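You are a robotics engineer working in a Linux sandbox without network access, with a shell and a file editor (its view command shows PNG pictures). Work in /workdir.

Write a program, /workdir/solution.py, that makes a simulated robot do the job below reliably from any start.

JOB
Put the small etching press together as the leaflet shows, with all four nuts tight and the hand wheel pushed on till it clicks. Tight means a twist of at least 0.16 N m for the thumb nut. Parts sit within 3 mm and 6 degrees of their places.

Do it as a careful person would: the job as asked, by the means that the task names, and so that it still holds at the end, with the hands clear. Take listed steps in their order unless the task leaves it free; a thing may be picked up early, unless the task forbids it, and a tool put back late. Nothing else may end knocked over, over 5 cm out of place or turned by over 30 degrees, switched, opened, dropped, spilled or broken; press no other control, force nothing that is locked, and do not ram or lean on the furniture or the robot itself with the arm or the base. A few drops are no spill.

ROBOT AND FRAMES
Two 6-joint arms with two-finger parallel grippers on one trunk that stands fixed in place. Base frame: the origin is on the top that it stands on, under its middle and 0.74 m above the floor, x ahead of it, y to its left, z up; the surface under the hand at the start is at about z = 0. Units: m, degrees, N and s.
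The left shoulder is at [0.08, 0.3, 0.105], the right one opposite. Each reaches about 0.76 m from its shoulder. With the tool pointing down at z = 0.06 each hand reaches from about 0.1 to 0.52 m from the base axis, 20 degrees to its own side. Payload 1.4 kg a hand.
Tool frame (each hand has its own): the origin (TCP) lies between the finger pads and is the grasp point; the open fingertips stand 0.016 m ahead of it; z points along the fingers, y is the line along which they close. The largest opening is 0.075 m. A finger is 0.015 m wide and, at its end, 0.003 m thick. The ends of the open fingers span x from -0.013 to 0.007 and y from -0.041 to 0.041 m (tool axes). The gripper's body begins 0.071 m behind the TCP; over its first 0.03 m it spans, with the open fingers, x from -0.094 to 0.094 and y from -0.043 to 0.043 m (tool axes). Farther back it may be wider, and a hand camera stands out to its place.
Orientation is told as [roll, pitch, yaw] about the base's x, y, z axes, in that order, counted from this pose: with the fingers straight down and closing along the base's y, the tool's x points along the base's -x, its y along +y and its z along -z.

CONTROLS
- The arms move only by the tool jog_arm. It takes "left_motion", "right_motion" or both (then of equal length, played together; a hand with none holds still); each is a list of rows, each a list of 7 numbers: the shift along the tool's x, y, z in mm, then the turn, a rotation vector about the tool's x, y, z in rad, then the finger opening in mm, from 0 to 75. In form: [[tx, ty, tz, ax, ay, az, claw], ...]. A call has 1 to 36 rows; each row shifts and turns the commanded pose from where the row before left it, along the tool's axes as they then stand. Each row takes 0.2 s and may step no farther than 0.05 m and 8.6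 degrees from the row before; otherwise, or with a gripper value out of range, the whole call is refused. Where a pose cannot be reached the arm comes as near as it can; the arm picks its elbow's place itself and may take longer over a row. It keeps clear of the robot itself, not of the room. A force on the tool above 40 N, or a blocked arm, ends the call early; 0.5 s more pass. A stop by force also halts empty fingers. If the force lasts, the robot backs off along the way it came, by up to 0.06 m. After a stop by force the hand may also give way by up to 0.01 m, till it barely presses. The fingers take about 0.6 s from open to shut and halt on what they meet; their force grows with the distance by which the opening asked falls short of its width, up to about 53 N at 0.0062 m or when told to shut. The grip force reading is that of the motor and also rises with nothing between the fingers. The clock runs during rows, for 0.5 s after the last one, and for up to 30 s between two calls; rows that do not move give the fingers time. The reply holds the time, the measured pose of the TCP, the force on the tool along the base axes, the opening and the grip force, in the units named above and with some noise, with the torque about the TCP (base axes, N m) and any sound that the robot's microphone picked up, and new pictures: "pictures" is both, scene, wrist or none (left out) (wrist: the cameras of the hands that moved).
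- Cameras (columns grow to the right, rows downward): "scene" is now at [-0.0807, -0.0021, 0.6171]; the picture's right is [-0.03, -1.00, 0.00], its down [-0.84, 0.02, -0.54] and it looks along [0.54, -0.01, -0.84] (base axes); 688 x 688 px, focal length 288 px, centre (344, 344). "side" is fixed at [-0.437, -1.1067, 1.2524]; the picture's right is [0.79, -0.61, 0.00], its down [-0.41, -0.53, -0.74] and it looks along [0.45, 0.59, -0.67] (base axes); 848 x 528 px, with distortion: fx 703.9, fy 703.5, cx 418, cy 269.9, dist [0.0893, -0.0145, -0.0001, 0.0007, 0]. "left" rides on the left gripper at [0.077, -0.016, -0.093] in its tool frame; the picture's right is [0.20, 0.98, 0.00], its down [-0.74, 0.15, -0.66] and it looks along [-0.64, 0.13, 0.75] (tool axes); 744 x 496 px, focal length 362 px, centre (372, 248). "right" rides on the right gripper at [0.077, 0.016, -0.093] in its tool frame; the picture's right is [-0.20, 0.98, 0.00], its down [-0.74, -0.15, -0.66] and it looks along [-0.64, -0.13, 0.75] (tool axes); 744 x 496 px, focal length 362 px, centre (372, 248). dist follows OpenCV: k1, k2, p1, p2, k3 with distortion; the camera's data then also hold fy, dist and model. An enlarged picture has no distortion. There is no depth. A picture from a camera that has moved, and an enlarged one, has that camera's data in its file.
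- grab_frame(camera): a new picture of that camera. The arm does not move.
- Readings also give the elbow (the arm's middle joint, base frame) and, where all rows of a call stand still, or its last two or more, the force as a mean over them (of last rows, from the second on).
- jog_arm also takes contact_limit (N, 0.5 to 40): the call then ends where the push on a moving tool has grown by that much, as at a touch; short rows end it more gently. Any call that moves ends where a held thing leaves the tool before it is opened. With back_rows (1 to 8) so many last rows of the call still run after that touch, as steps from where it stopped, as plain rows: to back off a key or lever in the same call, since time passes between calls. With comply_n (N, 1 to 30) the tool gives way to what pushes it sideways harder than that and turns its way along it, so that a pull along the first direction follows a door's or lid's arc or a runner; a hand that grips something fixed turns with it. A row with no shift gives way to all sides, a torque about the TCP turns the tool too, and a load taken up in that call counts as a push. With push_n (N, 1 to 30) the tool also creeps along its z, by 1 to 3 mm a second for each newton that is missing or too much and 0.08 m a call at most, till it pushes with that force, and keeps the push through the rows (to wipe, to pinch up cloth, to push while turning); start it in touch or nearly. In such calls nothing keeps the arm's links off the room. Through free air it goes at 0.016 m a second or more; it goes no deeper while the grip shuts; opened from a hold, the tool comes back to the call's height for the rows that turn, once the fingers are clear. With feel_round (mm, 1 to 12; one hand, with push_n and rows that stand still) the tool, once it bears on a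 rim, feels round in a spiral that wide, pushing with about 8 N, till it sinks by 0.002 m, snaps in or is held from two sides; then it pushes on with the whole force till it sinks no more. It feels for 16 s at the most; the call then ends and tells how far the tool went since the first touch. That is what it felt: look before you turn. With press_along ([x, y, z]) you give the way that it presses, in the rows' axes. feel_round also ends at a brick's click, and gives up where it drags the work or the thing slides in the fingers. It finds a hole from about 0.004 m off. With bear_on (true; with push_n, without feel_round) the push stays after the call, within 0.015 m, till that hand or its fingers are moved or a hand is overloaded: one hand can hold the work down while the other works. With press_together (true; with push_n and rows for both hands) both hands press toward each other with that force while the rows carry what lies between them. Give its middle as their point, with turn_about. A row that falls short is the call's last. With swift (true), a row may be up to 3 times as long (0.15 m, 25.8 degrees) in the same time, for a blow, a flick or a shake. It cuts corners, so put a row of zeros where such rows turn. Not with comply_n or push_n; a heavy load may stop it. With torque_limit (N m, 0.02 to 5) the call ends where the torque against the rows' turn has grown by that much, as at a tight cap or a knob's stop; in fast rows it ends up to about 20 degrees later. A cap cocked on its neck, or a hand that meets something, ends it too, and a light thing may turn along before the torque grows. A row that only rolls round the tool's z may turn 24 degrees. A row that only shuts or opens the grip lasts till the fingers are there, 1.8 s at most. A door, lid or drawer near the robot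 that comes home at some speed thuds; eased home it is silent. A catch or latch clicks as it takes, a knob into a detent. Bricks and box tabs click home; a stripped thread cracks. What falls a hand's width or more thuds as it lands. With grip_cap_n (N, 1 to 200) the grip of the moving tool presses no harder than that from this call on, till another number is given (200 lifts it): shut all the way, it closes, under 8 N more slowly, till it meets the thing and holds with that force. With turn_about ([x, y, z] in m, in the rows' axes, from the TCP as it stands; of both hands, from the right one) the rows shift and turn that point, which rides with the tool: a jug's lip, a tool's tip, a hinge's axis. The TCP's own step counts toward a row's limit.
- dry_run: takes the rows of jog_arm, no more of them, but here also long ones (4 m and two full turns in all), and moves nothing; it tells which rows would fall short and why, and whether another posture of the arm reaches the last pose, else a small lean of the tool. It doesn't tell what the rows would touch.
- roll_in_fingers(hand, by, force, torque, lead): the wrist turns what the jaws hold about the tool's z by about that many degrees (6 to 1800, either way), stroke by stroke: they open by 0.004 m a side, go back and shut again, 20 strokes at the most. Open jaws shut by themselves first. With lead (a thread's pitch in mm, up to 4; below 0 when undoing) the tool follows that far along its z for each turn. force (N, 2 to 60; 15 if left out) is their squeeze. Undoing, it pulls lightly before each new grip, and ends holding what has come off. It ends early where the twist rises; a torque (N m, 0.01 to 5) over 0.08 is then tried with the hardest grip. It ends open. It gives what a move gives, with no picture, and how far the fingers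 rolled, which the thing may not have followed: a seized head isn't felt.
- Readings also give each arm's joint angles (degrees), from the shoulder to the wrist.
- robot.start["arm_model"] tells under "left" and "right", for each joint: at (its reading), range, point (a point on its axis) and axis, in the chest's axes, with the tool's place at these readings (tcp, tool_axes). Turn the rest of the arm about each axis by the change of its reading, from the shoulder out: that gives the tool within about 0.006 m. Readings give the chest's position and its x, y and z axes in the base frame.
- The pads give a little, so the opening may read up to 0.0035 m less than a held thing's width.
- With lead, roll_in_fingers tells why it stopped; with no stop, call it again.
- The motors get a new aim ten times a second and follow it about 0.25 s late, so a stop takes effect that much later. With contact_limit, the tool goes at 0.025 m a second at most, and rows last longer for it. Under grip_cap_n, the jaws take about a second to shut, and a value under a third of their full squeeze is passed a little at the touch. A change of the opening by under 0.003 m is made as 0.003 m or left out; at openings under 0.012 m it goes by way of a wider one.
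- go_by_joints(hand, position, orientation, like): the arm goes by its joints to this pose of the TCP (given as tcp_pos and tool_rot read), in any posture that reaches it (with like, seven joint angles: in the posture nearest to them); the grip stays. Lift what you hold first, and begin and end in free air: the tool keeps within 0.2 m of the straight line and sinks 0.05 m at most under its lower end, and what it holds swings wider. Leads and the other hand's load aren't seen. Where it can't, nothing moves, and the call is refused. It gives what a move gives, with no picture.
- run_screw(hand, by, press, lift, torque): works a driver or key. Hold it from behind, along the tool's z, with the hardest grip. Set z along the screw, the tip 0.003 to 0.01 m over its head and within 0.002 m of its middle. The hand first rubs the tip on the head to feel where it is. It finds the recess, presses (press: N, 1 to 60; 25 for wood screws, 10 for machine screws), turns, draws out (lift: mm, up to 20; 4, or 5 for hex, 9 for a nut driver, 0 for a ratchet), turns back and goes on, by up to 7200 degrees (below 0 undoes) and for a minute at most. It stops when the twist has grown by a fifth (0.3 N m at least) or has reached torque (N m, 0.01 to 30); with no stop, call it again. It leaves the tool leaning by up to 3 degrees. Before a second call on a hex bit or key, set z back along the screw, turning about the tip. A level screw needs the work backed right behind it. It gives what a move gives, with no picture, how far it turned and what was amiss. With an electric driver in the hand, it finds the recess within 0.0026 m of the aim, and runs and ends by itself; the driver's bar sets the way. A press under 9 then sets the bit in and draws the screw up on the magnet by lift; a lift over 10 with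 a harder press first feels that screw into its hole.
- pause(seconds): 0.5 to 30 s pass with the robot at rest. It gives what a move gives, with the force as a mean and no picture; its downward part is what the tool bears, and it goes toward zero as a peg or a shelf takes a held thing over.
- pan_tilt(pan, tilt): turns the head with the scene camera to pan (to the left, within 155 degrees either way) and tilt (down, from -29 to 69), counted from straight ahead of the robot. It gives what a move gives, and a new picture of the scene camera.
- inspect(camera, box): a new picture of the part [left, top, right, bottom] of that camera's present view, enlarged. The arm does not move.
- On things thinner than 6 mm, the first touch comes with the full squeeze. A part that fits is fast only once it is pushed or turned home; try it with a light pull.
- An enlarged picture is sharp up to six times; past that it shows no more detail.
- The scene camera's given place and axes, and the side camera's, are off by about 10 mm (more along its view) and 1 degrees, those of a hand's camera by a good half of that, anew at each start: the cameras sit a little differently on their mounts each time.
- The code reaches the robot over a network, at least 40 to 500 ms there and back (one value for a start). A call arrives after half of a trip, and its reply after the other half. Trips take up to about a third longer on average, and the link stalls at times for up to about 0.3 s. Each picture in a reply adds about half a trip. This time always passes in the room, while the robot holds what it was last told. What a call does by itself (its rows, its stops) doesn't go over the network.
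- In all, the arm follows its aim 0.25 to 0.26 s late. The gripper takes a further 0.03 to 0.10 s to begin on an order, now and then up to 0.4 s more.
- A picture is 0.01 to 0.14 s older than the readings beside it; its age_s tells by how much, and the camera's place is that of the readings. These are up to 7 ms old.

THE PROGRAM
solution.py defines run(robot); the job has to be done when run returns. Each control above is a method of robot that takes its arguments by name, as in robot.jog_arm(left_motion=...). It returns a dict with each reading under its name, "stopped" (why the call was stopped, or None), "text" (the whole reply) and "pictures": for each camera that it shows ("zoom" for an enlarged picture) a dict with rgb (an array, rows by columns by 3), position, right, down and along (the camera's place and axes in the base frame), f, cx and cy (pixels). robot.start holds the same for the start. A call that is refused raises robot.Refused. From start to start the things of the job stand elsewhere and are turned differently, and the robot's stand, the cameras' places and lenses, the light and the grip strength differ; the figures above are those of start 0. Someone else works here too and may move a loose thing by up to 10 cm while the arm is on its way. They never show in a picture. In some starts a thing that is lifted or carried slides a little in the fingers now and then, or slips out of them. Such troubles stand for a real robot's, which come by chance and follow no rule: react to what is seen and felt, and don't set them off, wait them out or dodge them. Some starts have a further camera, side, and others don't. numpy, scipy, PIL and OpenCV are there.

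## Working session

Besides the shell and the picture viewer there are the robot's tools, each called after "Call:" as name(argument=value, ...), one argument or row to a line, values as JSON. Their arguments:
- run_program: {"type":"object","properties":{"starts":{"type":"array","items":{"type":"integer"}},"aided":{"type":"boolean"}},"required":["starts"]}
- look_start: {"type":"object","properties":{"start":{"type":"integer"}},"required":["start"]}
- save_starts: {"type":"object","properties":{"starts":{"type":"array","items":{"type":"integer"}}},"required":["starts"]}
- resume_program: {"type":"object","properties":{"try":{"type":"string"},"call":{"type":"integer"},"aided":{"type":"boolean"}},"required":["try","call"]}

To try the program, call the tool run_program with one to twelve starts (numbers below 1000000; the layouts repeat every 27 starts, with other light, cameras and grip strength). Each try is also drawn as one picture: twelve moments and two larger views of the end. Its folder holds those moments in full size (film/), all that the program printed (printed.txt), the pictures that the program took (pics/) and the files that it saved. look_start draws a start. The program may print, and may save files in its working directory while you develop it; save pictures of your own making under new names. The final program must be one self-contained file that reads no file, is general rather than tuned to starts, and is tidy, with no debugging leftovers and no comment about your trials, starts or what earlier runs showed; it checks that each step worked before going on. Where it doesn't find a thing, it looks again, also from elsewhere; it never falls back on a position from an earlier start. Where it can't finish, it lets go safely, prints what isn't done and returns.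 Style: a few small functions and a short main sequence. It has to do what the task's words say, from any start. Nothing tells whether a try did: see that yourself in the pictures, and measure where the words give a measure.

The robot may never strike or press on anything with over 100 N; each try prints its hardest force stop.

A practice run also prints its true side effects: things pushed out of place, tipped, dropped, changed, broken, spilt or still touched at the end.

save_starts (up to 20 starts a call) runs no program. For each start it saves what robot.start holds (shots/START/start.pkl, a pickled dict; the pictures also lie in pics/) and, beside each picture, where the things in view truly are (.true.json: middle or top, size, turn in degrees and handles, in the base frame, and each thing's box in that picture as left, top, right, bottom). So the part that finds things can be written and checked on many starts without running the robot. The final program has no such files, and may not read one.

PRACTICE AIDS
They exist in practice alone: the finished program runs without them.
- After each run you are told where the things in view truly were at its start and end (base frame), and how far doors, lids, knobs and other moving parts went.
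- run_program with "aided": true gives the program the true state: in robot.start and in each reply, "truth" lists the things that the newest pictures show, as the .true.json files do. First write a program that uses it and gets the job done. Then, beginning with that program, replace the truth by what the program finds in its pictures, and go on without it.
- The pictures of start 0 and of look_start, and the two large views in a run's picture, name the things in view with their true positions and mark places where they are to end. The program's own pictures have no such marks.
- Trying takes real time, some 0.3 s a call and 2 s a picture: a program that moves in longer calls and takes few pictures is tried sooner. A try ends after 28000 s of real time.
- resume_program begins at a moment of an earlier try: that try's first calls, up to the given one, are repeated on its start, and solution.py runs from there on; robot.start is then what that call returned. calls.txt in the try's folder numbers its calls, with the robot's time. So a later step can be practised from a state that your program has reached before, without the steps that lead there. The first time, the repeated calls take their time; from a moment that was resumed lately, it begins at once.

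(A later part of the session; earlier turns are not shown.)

```bash
cd /workdir/dev; cat p_7nut.py p_8wheel.py p_9main.py; echo ------; cat rig.py; echo -----; cat ../solution.py; echo ----; cat lg.py tt.py show.py
```

```text
# ---------------------------------------------------------------- the thumb nuts

SNUG = .38  # N m as read, of which about .1 is the wrist's friction


def stroke_poses(arm, part):
    """Tool poses round a nut, clockwise, as far as the wrist rolls."""
    stud = upright(arm.frame, arm.frame[2, 3]) @ part.seat
    out = stud[:2, 3] - arm.points[0, :2]
    middle = np.arctan2(out[1], out[0]) / DEG - yaw_of(stud)
    return [stud @ pinch(0, 0, .0065, middle + turn) for turn in np.linspace(108, -108, 30)]


def twist_on(arm):
    """Turn on in small steps; tells whether the twist stays at a tight nut's."""
    twists = [0]
    while len(twists) < 16 and arm.q[5] < arm.high[5] - 3 * DEG and min(twists[-2:]) < SNUG:
        arm.send([arm.solve(arm.chain(arm.command)[0] @ spin('z', 2), arm.command)])
        twists.append(arm.reply[arm.side + '_moment'][2])
    note('TWIST', twists, round(arm.width, 1), round(arm.q[5] / DEG, 1))
    arm.relax()
    return min(twists[-2:]) >= SNUG


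def tighten(job, arm, part):
    """Turn a nut down its stud, stroke by stroke, till it bears on the bar and is tight."""
    arm.relax()
    arm.held, tight = np.eye(4), False
    for _ in range(22):
        arm.grip(36)
        arm.reset()
        at, score = check_seat(job, arm, part)
        miss = gap(part.seat, at)
        note('NUT', fmt(miss), round(score, 2), tight)
        if score < .5 or norm(miss[:2]) > 3 * MM:
            raise Trouble('the thumb nut is not on its stud')
        if tight and miss[2] < 2 * MM:
            return
        poses = stroke_poses(arm, part)
        path = [arm.joints(at) for at in poses]
        arm.follow(path[np.argmin([abs(q[5] - arm.q[5]) for q in path])::-1])
        arm.approach(poses[0])
        arm.grip(0)
        with contextlib.suppress(Trouble):
            arm.follow(path[1:], False, torque_limit=.18)
        tight = holds(arm, part) and bool(arm.reply['stopped']) and twist_on(arm)
    raise Trouble('a thumb nut does not get tight')


# ---------------------------------------------------------------- the hand wheel

def hand_over(job, at):
    """The right arm sets the wheel down where the left one can take it at a slant."""
    arm, part = job.right, WHEEL._replace(grip=pinch(0, 0, .017, 0))
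    take(job, arm, part, at)
    spots = np.array([(job.frame[0, 3] + .175, y, 0) for y in np.arange(-.1, .15, .01)])
    spot = shift(*spots[np.argmax(job.room(spots))])
    goal = min(turned(part, spot), key=lambda at: arm.strain(at @ inv(arm.held)))
    arm.travel(shift(z=.02) @ goal @ inv(arm.held), .1)
    arm.lower(goal)
    at = upright(arm.pose @ arm.held)
    let_go(arm, part, .05)
    return at


def back_up(job):
    """Set the right hand's fingertips against the far cheek."""
    def look():
        return job.see_frame(arm, arm.view()) @ shift(y=-.008) @ touch
    arm, touch = job.right, pinch(0, -.0505, .056, 90, 55)
    arm.grip(36)
    arm.held = np.eye(4)
    arm.travel(job.frame @ shift(y=-.03) @ touch, HIGH)
    arm.steer(look, 3 * MM, 3)
    arm.line(arm.frame @ shift(y=.002) @ touch, .003, False)


def press_together(job, rest, forces):
    """Both hands push along the shaft with these forces, each joint led as far as its softness asks."""
    rows = {}
    for arm, q, sign in zip(job.arms, rest, (-1, 1)):
        give = arm.chain(q + arm.errors[:6])[1][:3].T @ job.frame[:3, 1] * sign / STIFFNESS
        rows[arm.side + '_motion'], steps = arm.rows([q + give * force for force in forces])
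        arm.command = steps[-1]
    reply = job.robot.jog_arm(**rows)
    for arm in job.arms:
        arm.read(reply)
    return reply


def push_home(job):
    """Push the wheel harder and harder against the other hand, till it clicks."""
    back_up(job)
    rest, clicked = [arm.q for arm in job.arms], False
    for force in range(3, 46, 3):
        reply = press_together(job, rest, np.linspace(force - 3, force, 5)[1:])
        clicked = 'snap' in reply.get('heard', '') or 'click' in reply.get('heard', '')
        note('PUSH', force, reply['left_ft_force'], reply['right_ft_force'], reply.get('heard'))
        if clicked or reply['stopped'] or 'out of reach' in reply['text']:
            break
    if not (reply['stopped'] or 'out of reach' in reply['text']):
        press_together(job, rest, np.linspace(force, 0, force // 2 + 2)[1:])
    else:
        for arm in job.arms:
            arm.lose_track()
    job.right.line(job.frame @ shift(y=-.03) @ inv(job.frame) @ job.right.pose, free=False)
    job.right.park()
    if not clicked:
        raise Trouble('the hand wheel does not click')


# ---------------------------------------------------------------- the job

def fetch(job, arm, part):
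    if not job.loose.get(part.name):
        seek(job, part.name)
    at = job.loose[part.name].pop(0)
    if part is WHEEL and at[1, 3] < -.11:
        at = hand_over(job, at)
    take(job, arm, part, at)


def settle(job, arm, part):
    """Let a part go in its seat, make it fast, and see that it sits right."""
    if part is WHEEL:
        push_home(job)
    if part.name == 'thumb nut':
        tighten(job, arm, part)
    let_go(arm, part, min(part.clear, .06))
    at, score = check_seat(job, arm, part)
    note('SEAT', part.name, fmt(gap(part.seat, at)), round(score, 2), tr(robot_log, part.name), tr(robot_log, 'press frame'))
    job.built = job.built.plus(part.shape, at, False)


def withdraw(job, part):
    """After trouble: take the hands straight up, with the part if it is still held."""
    for arm in job.arms:
        with contextlib.suppress(Trouble):
            arm.relax()
            if arm.claw == 0 and not holds(arm, part):
                arm.grip(min(arm.width + 12, 75))
            arm.line(shift(z=max(HIGH - arm.pose[2, 3], 0)) @ arm.pose, free=False)


def mount(job, part):
    arm = getattr(job, part.side)
    for _ in range(4):
        try:
            if not holds(arm, part):
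                fetch(job, arm, part)
            lay_in(job, job.use(arm), part)
            return settle(job, arm, part)
        except Trouble as trouble:
            print(f'{trouble}; looking again')
            note('TROUBLE', trouble)
            withdraw(job, part)
            survey(job)
    raise Trouble(f'the {part.name} could not be mounted')


def wake(job):
    for arm in job.arms:
        for outward in (15, 0, 35):
            arm.park(outward)
            if arm.find_fingers():
                break
------
"""dev wrapper: logging, overlays of matches, state snapshots"""
import sys, os, pickle, time, glob, importlib.util, shutil
import numpy as np, cv2
from kin import Log, load_log, rundir
if os.getcwd().startswith('/workdir/runs/'):
    shutil.copy('/workdir/dev/press.py','press.py'); sys.path.insert(0,os.getcwd())
import press as P
from press import *
NAME={id(v):k for k,v in SHAPES.items()}
def draw(view,items,scale=2,crop=None):
    im=cv2.resize((255*(view.rgb/255.)**.6).astype(np.uint8),None,fx=scale,fy=scale,interpolation=cv2.INTER_CUBIC); U=[]
    for sh,M in items:
        E,u,n,w=view.outline(sh,M); U.append(u)
        for p,r in zip(u,w): cv2.circle(im,tuple(int(v) for v in ((p+.5)*scale-.5)*16),14,(255,0,0) if r>.5 else (0,255,0),-1,cv2.LINE_AA,4)
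    if crop is not None and sum(map(len,U)):
        U=np.vstack(U)*scale; a=np.maximum(U.min(0)-crop,0).astype(int); b=(U.max(0)+crop).astype(int); im=im[a[1]:b[1],a[0]:b[0]]
    return im
SEEN={}
def sname(sh):
    if id(sh) in NAME: return NAME[id(sh)]
    if id(sh) not in SEEN:
        SEEN[id(sh)]=(f'shape{len(SEEN)}',sh); os.makedirs('shapes',exist_ok=True)
        pickle.dump(sh,open(f'shapes/{SEEN[id(sh)][0]}.pkl','wb'))
    return SEEN[id(sh)][0]
def sget(n,run): return SHAPES[n] if n in SHAPES else pickle.load(open(f'{rundir(run)}/shapes/{n}.pkl','rb'))
def hook(robot,verbose=True):
    robot=Log(robot); raw=P.match; f=open('matches.pkl','wb'); init=P.View.__init__
    def vinit(self,picture,*a,**k): init(self,picture,*a,**k); self.n=robot.n
    def match(view,shape,at,ways,tries=400):
        out=raw(view,shape,at,ways,tries)
        pickle.dump(dict(n=view.n,f=view.f,centre=view.centre,pose=view.pose,bl=[(sname(s),p) for s,p in view.blockers],shape=sname(shape),at=at,ways=ways,tries=tries,out=out),f); f.flush()
        if verbose: note(f'match {sname(shape)} {out[1]:.2f} moved {fmt(gap(at,out[0]))}')
        return out
    follow=P.Arm.follow
    def fol(self,path,*a,**k):
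        try: follow(self,path,*a,**k)
        finally: note('   follow miss',fmt(gap(self.place(path[-1]),self.pose)),'dq',np.degrees(self.q-path[-1]).round(2),'bias',np.degrees(self.bias).round(1))
    P.Arm.follow=fol
    P.match=match; P.View.__init__=vinit; P.robot_log=robot; P.note=note; P.fmt=fmt; P.tr=tr
    return robot
def note(*a):
    with open('notes.txt','a') as f: print(P.robot_log.n,*a,file=f)
def truth_survey(job,noise=.008):
    """stand-in for the scene survey"""
    th={}; rng=np.random.default_rng(1)
    for t in job.robot.start['truth']: th[t['name'],tuple(t['centre'])]=t
    job.trays=[]; job.loose={}
    for t in th.values():
        x,y,z=t['centre']; x,y=np.array([x,y])+rng.normal(size=2)*noise; n=t['name'].replace(' pad',''); yaw=t.get('yaw',0)
        if n=='press frame': job.frame=flat(x,y,0,yaw+180)
        elif 'tray' in n: job.trays.append(flat(x,y,0,yaw))
        elif n in SHAPES:
            z={'lower roller':z,'top roller':z,'bed plate':z-.003,'felt':z-.002,'bearing bar':z,'thumb nut':z-.007,'hand wheel':z-.0145}[n]
            job.loose.setdefault(n,[]).append(flat(x+.01*(n=='top roller'),y,z,yaw+180))
def matches(run):
    out=[]
    with open(rundir(run)+'/matches.pkl','rb') as f:
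        while True:
            try: out.append(pickle.load(f))
            except EOFError: return out
def review(run,m):
    files=sorted(glob.glob(f"{rundir(run)}/im/{m['n']:04d}_*.jpg"))
    return View(dict(rgb=cv2.imread(files[0])[...,::-1].copy(),f=m['f'],cx=m['centre'][0]+.5,cy=m['centre'][1]+.5),m['pose'],[(sget(n,run),p) for n,p in m['bl']])
class Pick(pickle.Pickler):
    def persistent_id(s,o): return 'robot' if isinstance(o,Log) else 'S'+NAME[id(o)] if id(o) in NAME else None
def save(job,tag):
    with open(f'state_{tag}.pkl','wb') as f: Pick(f).dump(job)
    print(f'== {tag}: call {job.robot.n} clock {max(a.reply["clock"] for a in job.arms)}')
def load(robot,run,tag):
    class Un(pickle.Unpickler):
        def persistent_load(s,k): return robot if k=='robot' else SHAPES[k[1:]]
    return Un(open(f'{rundir(run)}/state_{tag}.pkl','rb')).load()
def fmt(d): return f'[{d[0]*1e3:.1f} {d[1]*1e3:.1f} {d[2]*1e3:.1f} | {d[3]/DEG:.1f} {d[4]/DEG:.1f} {d[5]/DEG:.1f}]'
def tr(robot,name): return [(t['centre'],t['yaw'],t['tilt']) for t in robot.truth if name in t['name']]
def txt(r): return [l for l in r['text'].split('\n') if not l.startswith(('clock','left_','right_','chest','head','left joints','right joints'))]
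def rebuilt(job):
    old=job.built; job.built=copy.copy(SHAPES['frame']); job.built.planes=job.built.planes+old.planes[len(job.built.planes):]
def tiles(job):
    sc=View(job.robot.start['pictures']['scene']); out=[]
    for y in (.36,-.03,-.42):
        u=np.clip(sc.pixels(np.array([.26,y,0])),115,688-115).round()
        out.append(job.robot.inspect(camera='scene',box=[int(v) for v in (*(u-115),*(u+115))]))
    return out
def fake_survey(job,noise=.006):
    for arm in job.arms: arm.park()
    job.busy=None; first=job.frame is None
    th={(t['name'],tuple(t['centre'])):t for r in [job.robot.start]*first+tiles(job) for t in r.get('truth') or []}
    rng=np.random.default_rng(job.robot.n); job.trays=[]; job.loose={}
    note('TRUTH',[(t['name'],t['centre'],t.get('yaw'),t.get('tilt')) for t in th.values() if 'tray' not in t['name'] and 'yaw' in t])
    fr=[flat(*t['centre'][:2],0,t['yaw']+180) for t in th.values() if t['name']=='press frame'][0]
    if first or norm(gap(job.frame,fr)[:2])>.02: job.frame_moved(fr)
    for t in th.values():
        x,y,z=t['centre']; l=apply(inv(fr),t['centre']); x,y=np.array([x,y])+rng.normal(size=2)*noise; n=t['name'].replace(' pad',''); yaw=t.get('yaw',0)
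        if 'tray' in n: job.trays.append(flat(x,y,0,yaw))
        elif n in SHAPES and not(abs(l[0])<.1 and abs(l[1])<.055):
            z={'lower roller':z,'top roller':z,'bed plate':z-.003,'felt':z-.002,'bearing bar':z,'thumb nut':z-.007,'hand wheel':z-.0145}[n]
            at=flat(x,y,z,yaw+180)
            job.loose.setdefault(n,[]).append(at@shift(y=-.01*(n=='top roller')))
def fake_seek(job,name):
    fake_survey(job)
    if not job.loose.get(name): raise Trouble(f'no {name} is to be seen')
-----
import sys; sys.path.insert(0,'/workdir/dev')
from rig import *
def run(robot):
    robot=hook(robot); P.survey=fake_survey; P.seek=fake_seek
    job=Job(robot); wake(job); fake_survey(job); save(job,'woke')
    try:
        for k in range(3):
            try: place_frame(job); break
            except Trouble as e: print(e); note('TROUBLE',e); withdraw(job,WHEEL); fake_survey(job)
        calibrate(job,job.right); calibrate(job,job.left); save(job,'frame')
        for k,part in enumerate([LOWER_ROLLER,BED,FELT,TOP_ROLLER,*BARS,*NUTS,WHEEL]):
            mount(job,part); save(job,f'p{k}')
    except Trouble as e: print('GAVE UP',e)
    fake_survey(job)
----
"""lg.py RUN [from to]: table of calls"""
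from kin import *; import sys
run=sys.argv[1]; a,b=(int(v) for v in (sys.argv[2:]+['0','9999'][len(sys.argv)-2:])[:2])
notes={}
try:
    for l in open(rundir(run)+'/notes.txt'): n,t=l.split(' ',1); notes.setdefault(int(n),[]).append(t.rstrip())
except FileNotFoundError: pass
for n,name,kw,r in load_log(rundir(run)):
    if not a<=n<=b: continue
    hs=[h for h in('left','right') if h+'_motion' in kw or kw.get('hand')==h]
    for h in hs:
        if not os.environ.get('Q'): print(n,name[:4],h[0],len(kw.get(h+'_motion',[])),(np.array(r[h+'_tcp_pos'])*1e3).round(1).tolist(),r[h+'_tool_rot'],'F',r[h+'_ft_force'],'M',r[h+'_moment'][2],'w',round(r[h+'_width']*1e3,1),round(r[h+'_grasp_force']),('q',np.array(r[h+'_joint angles'])[J6].tolist()) if os.environ.get('J') else '',r['stopped'] or '',[l for l in r['text'].split('\n') if not l.startswith(('clock','left_','right_','chest','head','left joints','right joints'))] or '')
    for t in notes.get(n,[]): print('   ',n,t)
"""tt.py RUN name[,name] [a b]: truth changes"""
from kin import *; import sys
a,b=(int(v) for v in (sys.argv[3:]+['0','9999'][len(sys.argv)-3:])[:2]); last={}
for n,name,kw,r in load_log(rundir(sys.argv[1])):
    if not a<=n<=b or not r.get('pictures'): continue
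    cur={}
    for t in r.get('truth') or []:
        if any(k in t['name'] for k in sys.argv[2].split(',')) and 'yaw' in t: cur.setdefault(t['name'][-7:],[]).append((*[round(v*1e3) for v in t['centre']],round(t['yaw']),t['tilt']))
    ch={k:v for k,v in cur.items() if last.get(k)!=v}; last.update(cur)
    if ch: print(n,ch)
"""show.py RUN n1 n2 ... : overlays of the matches made in those pictures"""
from rig import *; from plot import grid
run=sys.argv[1]; M=matches(run); ims=[]; sc=float(os.environ.get('S',1)); cols=int(os.environ.get('C',2))
for n in map(int,sys.argv[2:]):
    ms=[m for m in M if m['n']==n]
    if not ms: im=cv2.imread(sorted(glob.glob(f"{rundir(run)}/im/{n:04d}_*.jpg"))[0])[...,::-1]; im=cv2.resize((255*(im/255.)**.6).astype(np.uint8),None,fx=sc,fy=sc)
    else: im=draw(review(run,ms[-1]),[(sget(m['shape'],run),m['out'][0]) for m in ms],sc); print(n,[(m['shape'],round(m['out'][1],2)) for m in ms])
    im=np.ascontiguousarray(im); cv2.putText(im,str(n),(5,20),0,.7,(255,255,0),2); ims.append(im)
grid(ims,cols)
```

```bash
cd /workdir/dev; for s in 0 1 2 4 5 6; do echo "=== $s"; grep -E "SEAT|TROUBLE" ../runs/026_start$s/notes.txt | cut -c1-110; done
```

```text
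=== 0
100 SEAT lower roller [-0.5 -0.5 0.4 | -0.4 -0.0 -0.0] 0.8 [([0.206, -0.022, 0.025], 178.0, 90)] [([0.207, -0.
116 TROUBLE the left arm was stopped (stopped in row 7 (left hand): the held thing left the tool; the commande
157 SEAT bed plate [-1.2 0.4 -0.7 | 0.1 0.3 -0.2] 0.96 [([0.205, -0.021, 0.042], 178.0, 0)] [([0.207, -0.021, 
212 SEAT felt [0.8 -0.4 -1.1 | -0.0 -0.2 0.4] 1.0 [([0.207, -0.022, 0.047], 179.0, 0)] [([0.207, -0.021, 0.05]
254 SEAT top roller [-0.6 -0.9 -0.1 | 1.3 -0.0 0.2] 0.81 [([0.206, -0.011, 0.063], 178.0, 90)] [([0.207, -0.02
315 SEAT bearing bar [-0.1 0.2 -0.1 | 0.7 0.4 -0.1] 0.88 [([0.208, 0.02, 0.078], 178.0, 0), ([0.44, -0.17, 0.0
350 SEAT bearing bar [0.2 0.9 -0.4 | -0.1 -0.3 0.2] 0.91 [([0.208, 0.02, 0.078], 178.0, 0), ([0.205, -0.061, 0
473 SEAT thumb nut [-0.1 -0.3 0.4 | 0.2 0.1 -0.0] 0.84 [([0.234, 0.019, 0.095], -58.0, 0), ([0.355, -0.453, 0.
596 SEAT thumb nut [0.4 -0.3 0.2 | 0.1 0.2 -0.0] 0.79 [([0.234, 0.019, 0.095], -58.0, 0), ([0.182, 0.021, 0.09
719 SEAT thumb nut [0.5 -0.3 0.2 | -0.1 -0.1 0.1] 0.79 [([0.234, 0.019, 0.095], -58.0, 0), ([0.182, 0.021, 0.0
837 SEAT thumb nut [0.0 -0.2 -0.1 | -0.0 -0.0 -0.1] 0.79 [([0.234, 0.019, 0.095], -57.0, 0), ([0.182, 0.021, 0
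886 TROUBLE the hand wheel is not in the fingers
920 TROUBLE the hand wheel is not in the fingers
939 TROUBLE the hand wheel is not where it was
1032 SEAT hand wheel [-0.2 1.0 -1.9 | -0.1 0.1 0.2] 0.8 [([0.209, 0.045, 0.062], -1.0, 90)] [([0.207, -0.021, 
=== 1
91 SEAT lower roller [-0.2 0.4 -0.3 | -0.5 -0.0 -0.3] 0.82 [([0.173, -0.033, 0.025], -179.0, 90)] [([0.173, -0
125 SEAT bed plate [-0.5 0.9 -2.1 | -0.1 -0.4 -0.1] 1.0 [([0.172, -0.033, 0.042], 1.0, 0)] [([0.173, -0.034, 0
161 SEAT felt [-0.5 -0.0 -1.4 | 0.1 -0.0 -0.3] 1.0 [([0.172, -0.034, 0.047], -179.0, 0)] [([0.173, -0.034, 0.0
220 SEAT top roller [-0.5 -0.9 -0.5 | 0.9 -0.0 0.2] 0.79 [([0.172, -0.024, 0.063], -179.0, 90)] [([0.173, -0.0
259 SEAT bearing bar [0.1 0.4 -0.5 | 0.4 0.2 -0.1] 0.91 [([0.172, 0.008, 0.078], -179.0, 0), ([0.44, -0.22, 0.
290 SEAT bearing bar [0.4 0.7 -0.0 | 0.4 0.0 -0.1] 0.97 [([0.172, 0.008, 0.078], -179.0, 0), ([0.174, -0.074, 
417 SEAT thumb nut [0.8 -0.2 0.5 | -0.0 0.1 -0.1] 0.95 [([0.198, 0.008, 0.095], -58.0, 0), ([0.367, -0.446, 0.
545 SEAT thumb nut [0.6 -0.3 0.5 | -0.1 -0.1 -0.1] 0.96 [([0.198, 0.008, 0.095], -58.0, 0), ([0.146, 0.007, 0.
669 SEAT thumb nut [-0.0 -0.0 0.1 | 0.1 0.0 -0.0] 0.94 [([0.198, 0.008, 0.095], -58.0, 0), ([0.146, 0.007, 0.0
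794 SEAT thumb nut [-0.3 0.4 -0.5 | 0.1 -0.1 -0.1] 0.88 [([0.198, 0.008, 0.095], -58.0, 0), ([0.146, 0.007, 0.
886 SEAT hand wheel [-0.1 0.0 -1.7 | 0.0 0.2 0.0] 0.85 [([0.172, 0.032, 0.062], -179.0, 90)] [([0.173, -0.034,
=== 2
136 TROUBLE the frame could not be brought within reach
251 TROUBLE the frame could not be brought within reach
366 TROUBLE the frame could not be brought within reach
397 TROUBLE the lower roller is not where it was
448 SEAT lower roller [-0.5 0.0 -0.1 | -0.5 0.0 -0.3] 0.88 [([0.225, -0.018, 0.025], 180.0, 90)] [([0.225, -0.
478 SEAT bed plate [-1.1 -0.5 -1.9 | -0.0 -0.4 0.1] 1.0 [([0.224, -0.019, 0.042], 0.0, 0)] [([0.225, -0.019, 0
528 SEAT felt [1.1 1.1 -0.7 | -0.0 -0.2 -0.2] 1.0 [([0.226, -0.018, 0.047], 180.0, 0)] [([0.225, -0.019, 0.05]
565 SEAT top roller [-0.6 -0.3 0.6 | 0.1 0.0 0.0] 0.87 [([0.225, -0.01, 0.063], 180.0, 90)] [([0.225, -0.019, 
631 SEAT bearing bar [0.3 0.1 -0.4 | -0.1 -0.1 -0.2] 0.94 [([0.225, 0.023, 0.078], 180.0, 0), ([0.439, -0.222,
670 SEAT bearing bar [-0.3 0.4 0.4 | 0.7 0.1 -0.1] 0.85 [([0.225, 0.023, 0.078], 180.0, 0), ([0.225, -0.059, 0
806 SEAT thumb nut [0.2 0.1 0.2 | -0.2 -0.1 0.1] 0.92 [([0.252, 0.022, 0.095], 136.0, 0), ([0.347, -0.445, 0.0
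946 SEAT thumb nut [-0.6 -0.1 -0.1 | 0.0 -0.2 -0.0] 0.86 [([0.252, 0.022, 0.095], 136.0, 0), ([0.2, 0.023, 0.0
1069 SEAT thumb nut [0.1 -0.2 0.4 | -0.1 -0.3 -0.1] 0.92 [([0.252, 0.022, 0.095], 137.0, 0), ([0.2, 0.022, 0.0
1199 SEAT thumb nut [0.4 0.2 0.1 | -0.2 -0.2 -0.1] 0.78 [([0.252, 0.022, 0.095], 137.0, 0), ([0.2, 0.022, 0.09
1208 TROUBLE the right arm was stopped (out of reach)
1263 TROUBLE the hand wheel is not in the fingers
1298 TROUBLE the hand wheel is not in the fingers
1332 TROUBLE the hand wheel is not in the fingers
=== 4
30 TROUBLE the right arm was stopped (stopped in row 1 (right hand): the force on the tool passed its limit at
156 TROUBLE the frame could not be brought within reach
271 TROUBLE the frame could not be brought within reach
334 SEAT lower roller [-0.4 0.1 -0.7 | -0.6 -0.0 -0.2] 0.89 [([0.2, -0.01, 0.025], -179.0, 90)] [([0.201, -0.0
366 SEAT bed plate [-1.1 -0.4 -2.1 | -0.1 -0.6 -0.3] 0.99 [([0.199, -0.012, 0.042], 1.0, 0)] [([0.201, -0.011,
408 SEAT felt [-0.3 0.2 0.0 | 0.1 -0.3 0.1] 1.0 [([0.201, -0.011, 0.047], -179.0, 0)] [([0.201, -0.011, 0.05],
447 SEAT top roller [-0.4 -1.0 -0.8 | 0.6 -0.0 0.0] 0.82 [([0.2, -0.001, 0.063], -179.0, 90)] [([0.201, -0.011
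518 SEAT bearing bar [0.3 -0.0 -0.3 | 0.0 0.1 -0.2] 0.75 [([0.2, 0.03, 0.078], 0.0, 0), ([0.44, -0.27, 0.016],
557 SEAT bearing bar [0.4 0.1 0.2 | 0.3 0.1 0.5] 0.91 [([0.2, 0.03, 0.078], 0.0, 0), ([0.202, -0.052, 0.078], 
678 SEAT thumb nut [-0.0 0.4 -0.7 | -0.1 -0.1 -0.0] 0.85 [([0.315, -0.446, 0.013], 15.0, 9), ([0.328, -0.494, 
816 SEAT thumb nut [-0.7 0.2 -1.0 | -0.1 -0.1 -0.1] 0.76 [([0.315, -0.446, 0.013], 15.0, 9), ([0.174, 0.03, 0.
950 SEAT thumb nut [0.1 -0.7 -0.7 | -0.0 -0.1 -0.1] 0.9 [([0.315, -0.446, 0.013], 15.0, 9), ([0.174, 0.03, 0.0
955 TROUBLE the thumb nut is not where it was
1087 SEAT thumb nut [-0.2 0.8 -0.8 | -0.2 -0.3 0.1] 0.67 [([0.175, -0.052, 0.095], -25.0, 0), ([0.174, 0.03, 0
1215 SEAT hand wheel [-0.8 -0.1 -1.6 | -0.2 -0.1 0.2] 0.86 [([0.199, 0.055, 0.062], 2.0, 90)] [([0.201, -0.011
=== 5
96 SEAT lower roller [-0.2 -0.2 -0.1 | -0.3 0.0 -0.3] 0.83 [([0.19, -0.036, 0.025], -179.0, 90)] [([0.19, -0.0
144 SEAT bed plate [-0.8 -0.5 -2.1 | -0.1 -0.5 -0.1] 1.0 [([0.189, -0.036, 0.042], -179.0, 0)] [([0.19, -0.036
190 SEAT felt [-0.2 0.9 -0.7 | 0.2 -0.3 0.2] 1.0 [([0.19, -0.035, 0.047], -179.0, 0)] [([0.19, -0.036, 0.05], 
225 SEAT top roller [-0.2 -1.4 -1.4 | 0.3 -0.0 -0.2] 0.85 [([0.19, -0.026, 0.063], -180.0, 90)] [([0.19, -0.03
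262 SEAT bearing bar [0.1 0.9 -0.5 | 0.2 0.1 -0.1] 0.92 [([0.189, 0.006, 0.078], -180.0, 0), ([0.445, -0.226, 
303 SEAT bearing bar [0.7 0.5 -0.2 | 0.1 0.2 0.1] 0.89 [([0.189, 0.006, 0.078], -180.0, 0), ([0.191, -0.076, 0
439 SEAT thumb nut [0.2 -0.2 0.2 | -0.2 -0.1 -0.1] 0.95 [([0.216, 0.005, 0.095], -133.0, 0), ([0.364, -0.367, 
560 SEAT thumb nut [0.6 -0.2 0.6 | 0.2 0.1 0.2] 0.95 [([0.216, 0.005, 0.095], -133.0, 0), ([0.164, 0.005, 0.09
681 SEAT thumb nut [-0.0 -0.2 -0.1 | 0.1 0.1 -0.0] 0.92 [([0.216, 0.005, 0.095], -133.0, 0), ([0.164, 0.005, 0
722 TROUBLE the thumb nut is not on its stud
739 TROUBLE no thumb nut is to be seen
755 TROUBLE no thumb nut is to be seen
771 TROUBLE no thumb nut is to be seen
=== 6
140 TROUBLE the frame could not be brought within reach
255 TROUBLE the frame could not be brought within reach
370 TROUBLE the frame could not be brought within reach
431 SEAT lower roller [-0.5 0.1 -0.3 | -0.5 0.0 -0.2] 0.89 [([0.204, -0.054, 0.025], 178.0, 90)] [([0.204, -0.
488 SEAT bed plate [-0.2 0.8 -2.5 | -0.1 -0.6 0.1] 1.0 [([0.203, -0.054, 0.042], -2.0, 0)] [([0.204, -0.054, 0
623 TROUBLE the felt does not go in
778 TROUBLE the felt does not go in
920 TROUBLE the felt does not go in
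1016 TROUBLE the felt does not go in
```

```bash
cd /workdir/dev; python3 tt.py 26.0 "bed,felt,frame" | cut -c1-200 | head -70
```

```text
0 {'s frame': [(338, 38, 50, -142, 0)], 'd plate': [(449, 314, 16, -93, 0)], 'elt pad': [(295, -190, 15, -90, 0)]}
45 {'s frame': [(207, -21, 50, 178, 0)]}
115 {'d plate': [(449, 313, 41, -94, 1)]}
127 {'d plate': [(476, 332, 16, -91, 4)]}
142 {'d plate': [(474, 331, 36, -91, 5)]}
145 {'d plate': [(204, -24, 118, 178, 1)]}
147 {'d plate': [(208, -22, 60, 178, 0)]}
149 {'d plate': [(205, -21, 51, 178, 1)]}
152 {'d plate': [(205, -21, 43, 178, 1)]}
157 {'d plate': [(205, -21, 42, 178, 0)]}
177 {'elt pad': [(294, -191, 44, -90, 0)]}
180 {'elt pad': [(205, -22, 118, 178, 0)]}
182 {'elt pad': [(209, -20, 59, 178, 1)]}
184 {'elt pad': [(206, -21, 53, 178, 1)]}
187 {'elt pad': [(207, -19, 49, 178, 1)]}
189 {'elt pad': [(204, -20, 57, 178, 0)]}
191 {'elt pad': [(205, -22, 54, 178, 1)]}
193 {'elt pad': [(206, -21, 53, 178, 1)]}
196 {'elt pad': [(208, -19, 50, 178, 1)]}
198 {'elt pad': [(207, -23, 55, 178, 0)]}
200 {'elt pad': [(207, -22, 56, 178, 0)]}
202 {'elt pad': [(207, -21, 55, 178, 1)]}
204 {'elt pad': [(207, -21, 54, 178, 1)]}
207 {'elt pad': [(208, -21, 49, 178, 1)]}
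212 {'d plate': [(204, -22, 42, 178, 0)], 'elt pad': [(207, -22, 47, 179, 0)]}
301 {'elt pad': [(208, -22, 47, 179, 0)]}
303 {'d plate': [(205, -22, 42, 178, 0)]}
473 {'d plate': [(204, -22, 42, 178, 0)]}
478 {'d plate': [(201, -22, 42, 178, 0)], 'elt pad': [(204, -21, 47, 179, 0)]}
874 {'d plate': [(194, -21, 42, 179, 0)], 'elt pad': [(197, -21, 47, 179, 0)]}
880 {'elt pad': [(197, -20, 47, 179, 0)]}
884 {'d plate': [(194, -20, 42, 179, 0)]}
898 {'d plate': [(194, -20, 42, 178, 0)]}
932 {'d plate': [(201, -22, 42, 178, 0)], 'elt pad': [(203, -22, 47, 179, 0)]}
1004 {'elt pad': [(204, -22, 47, 179, 0)]}
1032 {'elt pad': [(203, -22, 47, 179, 0)]}
```

```bash
cd /workdir/dev; J=1 python3 lg.py 26.0 455 480 | cut -c1-260
```

```text
    455 match shape21 0.81 moved [-0.6 0.3 0.0 | -0.0 0.1 -0.0]
    455 match thumb nut 0.93 moved [0.1 -0.5 0.2 | -0.1 0.0 -0.0]
    455 NUT [0.1 -0.5 0.2 | -0.1 -0.0 -0.0] 0.93 False
456 jog_ r 33 [229.0, 20.9, 110.0] [-2.2, -1.5, 167.8] F [2.9, 8.9, 2.2] M -0.04 w 36.4 0 ('q', [68.2, 16.1, 89.4, 72.6, 88.1, -99.6])  
    456    follow miss [-0.1 -1.0 -3.0 | -0.2 0.0 -1.2] dq [ 0.01  0.18  0.45 -0.44  0.05  1.23] bias [ 0.  -0.3 -0.3 -0.  -0.  -1.1]
457 jog_ r 10 [227.0, 23.7, 112.1] [-2.5, -1.2, 170.8] F [-1.5, -7.3, -4.6] M 0.1 w 36.4 0 ('q', [68.7, 15.8, 89.4, 72.7, 88.3, -102.1])  
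    457    follow miss [-0.1 0.9 -0.7 | 0.2 -0.2 1.6] dq [ 0.08 -0.28  0.55 -0.49  0.12 -1.49] bias [-0.  -0.1 -0.7  0.3 -0.1 -0.4]
458 jog_ r 1 [227.1, 23.2, 113.2] [-2.3, -1.2, 170.7] F [-1.7, -8.8, 0.4] M 0.1 w 21.2 52 ('q', [68.7, 15.8, 89.1, 73.1, 88.4, -101.9])  
459 jog_ r 32 [230.6, 23.5, 114.7] [1.8, 2.0, -41.3] F [-0.7, -1.0, 0.5] M -0.11 w 21.2 53 ('q', [54.5, 17.0, 87.7, 73.3, 88.2, 95.8]) stopped in row 32 (right hand): the torque grew by the amount asked; the commanded pose is now the measured one ['stopped in 
    459    follow miss [1.3 -0.4 -1.0 | -0.1 0.0 5.4] dq [-0.29  1.14 -1.28  0.25  0.06 -5.73] bias [0. 0. 0. 0. 0. 0.]
460 jog_ r 1 [230.6, 23.5, 114.7] [1.8, 2.0, -41.3] F [1.7, 1.2, 0.6] M 0.11 w 21.2 53 ('q', [54.5, 17.0, 87.7, 73.3, 88.2, 95.9])  
461 jog_ r 1 [230.9, 23.5, 114.8] [1.8, 2.0, -41.6] F [2.1, 1.6, 1.1] M 0.31 w 21.2 53 ('q', [54.5, 17.0, 87.7, 73.3, 88.2, 96.1])  
462 jog_ r 1 [230.6, 23.7, 114.9] [1.7, 2.0, -42.1] F [4.4, 2.9, 3.9] M 0.43 w 21.2 53 ('q', [54.5, 17.0, 87.7, 73.3, 88.2, 96.7])  
463 jog_ r 1 [230.3, 23.9, 115.0] [1.5, 2.0, -44.1] F [5.9, 5.3, 5.6] M 0.52 w 21.2 53 ('q', [54.6, 16.8, 87.9, 73.5, 88.2, 98.8])  
    463 TWIST [0, 0.11, 0.31, 0.43, 0.52] 21.2 98.7
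464 jog_ r 2 [229.9, 23.8, 114.5] [1.4, 2.0, -44.1] F [-1.2, -2.9, -0.7] M -0.14 w 21.2 53 ('q', [54.7, 16.9, 87.9, 73.6, 88.3, 98.8])  
465 jog_ r 2 [229.9, 23.8, 114.5] [1.4, 2.0, -43.9] F [0.3, 0.0, 0.8] M -0.06 w 20.8 54 ('q', [54.7, 16.9, 87.9, 73.5, 88.3, 98.7])  
466 jog_ r 1 [229.9, 23.8, 114.6] [1.4, 1.9, -43.8] F [0.9, 0.1, 0.6] M -0.06 w 36.0 0 ('q', [54.7, 16.8, 87.9, 73.5, 88.3, 98.6])  
467 go_b r 0 [230.1, 23.7, 114.5] [1.4, 2.0, -43.9] F [0.3, -0.2, -0.7] M 0.01 w 36.0 0 ('q', [54.6, 16.9, 87.9, 73.5, 88.2, 98.6])  
    468 match shape21 0.81 moved [-0.1 -0.3 -0.6 | -0.1 0.0 0.1]
    468 match thumb nut 0.97 moved [-0.3 -0.4 0.3 | 0.0 0.1 0.1]
    468 NUT [-0.2 -0.4 0.3 | 0.0 0.1 0.1] 0.97 True
469 jog_ r 2 [230.0, 23.8, 114.6] [1.4, 2.0, -44.0] F [0.5, 0.1, 0.3] M 0.01 w 36.0 0 ('q', [54.7, 16.8, 87.9, 73.5, 88.2, 98.7])  
470 jog_ r 2 [230.0, 23.7, 114.5] [1.4, 2.0, -44.0] F [0.5, -0.2, -0.1] M 0.02 w 36.0 0 ('q', [54.7, 16.8, 87.9, 73.5, 88.2, 98.7])  
471 jog_ r 1 [230.0, 23.7, 114.5] [1.4, 2.0, -43.9] F [1.2, 1.1, 0.8] M 0.04 w 36.0 0 ('q', [54.7, 16.8, 87.9, 73.5, 88.2, 98.7])  
472 jog_ r 6 [228.9, 21.9, 93.0] [1.1, 2.0, -44.1] F [4.0, 2.2, 14.4] M 0.03 w 36.0 0 ('q', [54.6, 16.9, 92.7, 68.9, 88.2, 98.7])  
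    472    follow miss [-1.1 -1.7 11.1 | -0.2 0.2 -0.2] dq [-0.04 -0.58 -1.78  2.6  -0.05  0.19] bias [0. 0. 0. 0. 0. 0.]
    473 match shape21 0.80 moved [-0.6 0.5 -0.5 | -0.1 -0.1 -0.0]
    473 match thumb nut 0.84 moved [-0.1 -0.3 0.4 | 0.2 0.1 -0.0]
    473 SEAT thumb nut [-0.1 -0.3 0.4 | 0.2 0.1 -0.0] 0.84 [([0.234, 0.019, 0.095], -58.0, 0), ([0.355, -0.453, 0.007], 162.0, 0), ([0.466, -0.269, 0.012], -141.0, 0), ([0.4, -0.367, 0.009], 138.0, 30)] [([0.207, -0.021, 0.05], 178.0, 0)]
474 jog_ r 1 [236.1, 26.2, 82.1] [2.6, 1.6, -44.3] F [0.2, -2.6, 4.2] M 0.07 w 40.8 0 ('q', [54.3, 17.6, 94.4, 65.3, 88.8, 98.7])  
475 jog_ r 6 [237.4, 25.0, 139.6] [2.2, 1.4, -44.2] F [-4.5, -6.8, -5.1] M 0.02 w 40.8 0 ('q', [54.2, 17.6, 81.2, 78.8, 89.0, 98.5])  
    475    follow miss [1.8 -1.3 -5.8 | -0.5 0.2 0.1] dq [-0.3   0.37  0.8  -0.69  0.14 -0.38] bias [ 0.   0.  -0.5  0.4  0.   0. ]
476 jog_ r 24 [361.7, -466.5, 145.0] [1.4, -2.5, -3.7] F [-7.9, 4.7, -5.1] M -0.07 w 40.8 0 ('q', [-27.1, 24.3, 70.0, 83.9, 87.8, -23.3])  
    476    follow miss [0.5 0.1 3.4 | 0.2 0.1 -0.3] dq [-0.06  0.48 -1.45  1.18 -0.16  0.2 ] bias [ 0.  -0.3  0.2 -0.3  0.1 -0.1]
477 jog_ r 6 [362.0, -466.8, 79.3] [1.3, -2.7, -3.4] F [2.2, -0.7, 3.3] M 0.0 w 40.8 0 ('q', [-27.1, 23.7, 85.9, 68.5, 87.7, -23.7])  
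    477    follow miss [0.2 -0.4 -2.1 | 0.2 -0.1 0.0] dq [-0.13  0.12  0.3  -0.42 -0.21 -0.16] bias [ 0.  -0.3  0.  -0.   0.1 -0.1]
    478 match thumb nut 0.98 moved [-7.6 8.7 -1.2 | -0.7 0.6 0.2]
    478 match thumb nut 0.64 moved [-8.1 11.9 -1.0 | -8.1 4.0 0.4]
    478 match thumb nut 0.67 moved [-13.0 11.4 3.8 | -6.1 -5.5 -0.0]
    478 match thumb nut 0.75 moved [-10.1 8.4 -3.3 | 1.8 -6.2 0.0]
    478 match thumb nut 0.98 moved [-8.0 8.0 -3.9 | 16.9 -4.6 -0.1]
    478 match thumb nut 0.60 moved [-2.6 6.3 -8.2 | 5.5 3.1 1.0]
    478 match thumb nut 0.65 moved [-2.1 9.9 -5.3 | -0.2 2.6 0.1]
479 jog_ r 5 [353.6, -456.0, 67.7] [0.1, -1.6, -2.9] F [8.6, -4.9, 1.3] M 0.1 w 40.8 0 ('q', [-25.4, 21.8, 91.3, 65.5, 89.3, -22.6])  
    479    follow miss [-1.4 0.4 -3.0 | 0.0 0.4 0.2] dq [ 0.05  0.13  0.57 -0.33  0.16 -0.13] bias [ 0.  -0.4 -0.3  0.2  0.  -0. ]
480 jog_ r 4 [355.9, -456.9, 48.0] [-0.2, -2.1, -2.8] F [-0.4, -1.2, 3.8] M 0.04 w 40.8 0 ('q', [-25.3, 22.6, 94.7, 60.7, 89.4, -22.5])  
    480    follow miss [1.1 -0.0 3.0 | -0.4 -0.2 0.4] dq [ 0.26 -0.26 -0.36  0.3   0.32 -0.11] bias [ 0.  -0.2 -0.1 -0.   0.  -0. ]
```

```bash
cd /workdir/dev; python3 tt.py 26.2 "bed,felt,frame" 440 2000| cut -c1-200 | head -70; python3 tt.py 26.1 "bed,felt,frame" 160 2000| cut -c1-200 | head -70;  python3 tt.py 26.4 "bed,felt,frame" 400 2000| cut -c1-200 | head -70; python3 tt.py 26.5 "bed,felt,frame" 190 2000| cut -c1-200 | head -70
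```

```text
443 {'s frame': [(225, -19, 50, 180, 0)], 'd plate': [(443, 253, 16, -87, 0)], 'elt pad': [(294, -245, 15, -89, 0)]}
463 {'d plate': [(443, 254, 41, -86, 0)]}
466 {'d plate': [(225, -16, 113, 0, 2)]}
468 {'d plate': [(224, -17, 118, -1, 1)]}
470 {'d plate': [(225, -18, 52, -1, 1)]}
473 {'d plate': [(224, -19, 42, 0, 0)]}
496 {'elt pad': [(295, -244, 44, -88, 1)]}
499 {'elt pad': [(218, -13, 118, 179, 0)]}
501 {'elt pad': [(224, -21, 118, 180, 0)]}
503 {'elt pad': [(225, -20, 58, -180, 0)]}
505 {'elt pad': [(225, -18, 53, -180, 1)]}
507 {'elt pad': [(226, -18, 51, 179, 1)]}
509 {'elt pad': [(226, -16, 58, -180, 1)]}
511 {'elt pad': [(225, -19, 54, 180, 1)]}
513 {'elt pad': [(225, -17, 54, 180, 0)]}
515 {'elt pad': [(225, -19, 53, 180, 0)]}
517 {'elt pad': [(225, -20, 53, 180, 1)]}
519 {'elt pad': [(225, -19, 53, 180, 0)]}
523 {'elt pad': [(226, -18, 51, 180, 1)]}
528 {'d plate': [(224, -20, 42, 0, 0)], 'elt pad': [(226, -18, 47, 180, 0)]}
614 {'elt pad': [(227, -18, 47, 180, 0)]}
1106 {'s frame': [(226, -19, 50, 180, 0)]}
1199 {'d plate': [(224, -19, 42, 0, 0)], 'elt pad': [(228, -18, 47, 180, 0)]}
1204 {'d plate': [(226, -19, 42, 0, 0)], 'elt pad': [(230, -18, 47, 180, 0)]}
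1276 {'d plate': [(227, -19, 42, 0, 0)], 'elt pad': [(231, -18, 47, 180, 0)]}
1310 {'d plate': [(228, -19, 42, 0, 0)], 'elt pad': [(232, -18, 47, 179, 0)]}
1322 {'elt pad': [(232, -17, 47, 180, 0)]}
1326 {'elt pad': [(233, -17, 47, 180, 0)]}
1330 {'elt pad': [(233, -18, 47, 180, 0)]}
1344 {'d plate': [(229, -19, 42, 0, 0)], 'elt pad': [(243, -25, 47, 178, 0)]}
161 {'s frame': [(173, -34, 50, -179, 0)], 'd plate': [(172, -33, 42, 1, 0)], 'elt pad': [(172, -34, 47, -179, 0)]}
220 {'elt pad': [(172, -33, 47, -179, 0)]}
254 {'elt pad': [(173, -33, 47, -179, 0)]}
259 {'elt pad': [(173, -34, 47, -179, 0)]}
423 {'d plate': [(171, -34, 42, 1, 0)], 'elt pad': [(172, -34, 47, -179, 0)]}
610 {'d plate': [(172, -34, 42, 1, 0)]}
855 {'d plate': [(172, -35, 42, 1, 0)], 'elt pad': [(173, -35, 47, -179, 0)]}
400 {'s frame': [(201, -11, 50, -179, 0)], 'd plate': [(199, -12, 42, 1, 0)], 'elt pad': [(200, -11, 52, -179, 1)]}
403 {'elt pad': [(201, -11, 49, -179, 1)]}
408 {'elt pad': [(201, -11, 47, -179, 0)]}
552 {'elt pad': [(202, -10, 47, -179, 0)]}
684 {'elt pad': [(201, -11, 47, -179, 0)]}
1087 {'elt pad': [(202, -11, 47, -179, 0)]}
1093 {'d plate': [(200, -12, 42, 1, 0)], 'elt pad': [(202, -10, 47, -179, 0)]}
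1144 {'elt pad': [(202, -12, 47, -179, 0)]}
190 {'s frame': [(190, -36, 50, -179, 0)], 'd plate': [(189, -37, 42, -179, 0)], 'elt pad': [(190, -35, 47, -179, 0)]}
220 {'d plate': [(189, -36, 42, -179, 0)]}
225 {'d plate': [(189, -37, 42, -179, 0)]}
262 {'elt pad': [(191, -35, 47, -179, 0)]}
334 {'d plate': [(189, -36, 42, -179, 0)]}
421 {'s frame': [(190, -36, 50, -180, 0)]}
444 {'d plate': [(189, -37, 42, -180, 0)], 'elt pad': [(190, -35, 47, -179, 0)]}
471 {'elt pad': [(191, -35, 47, -179, 0)]}
```

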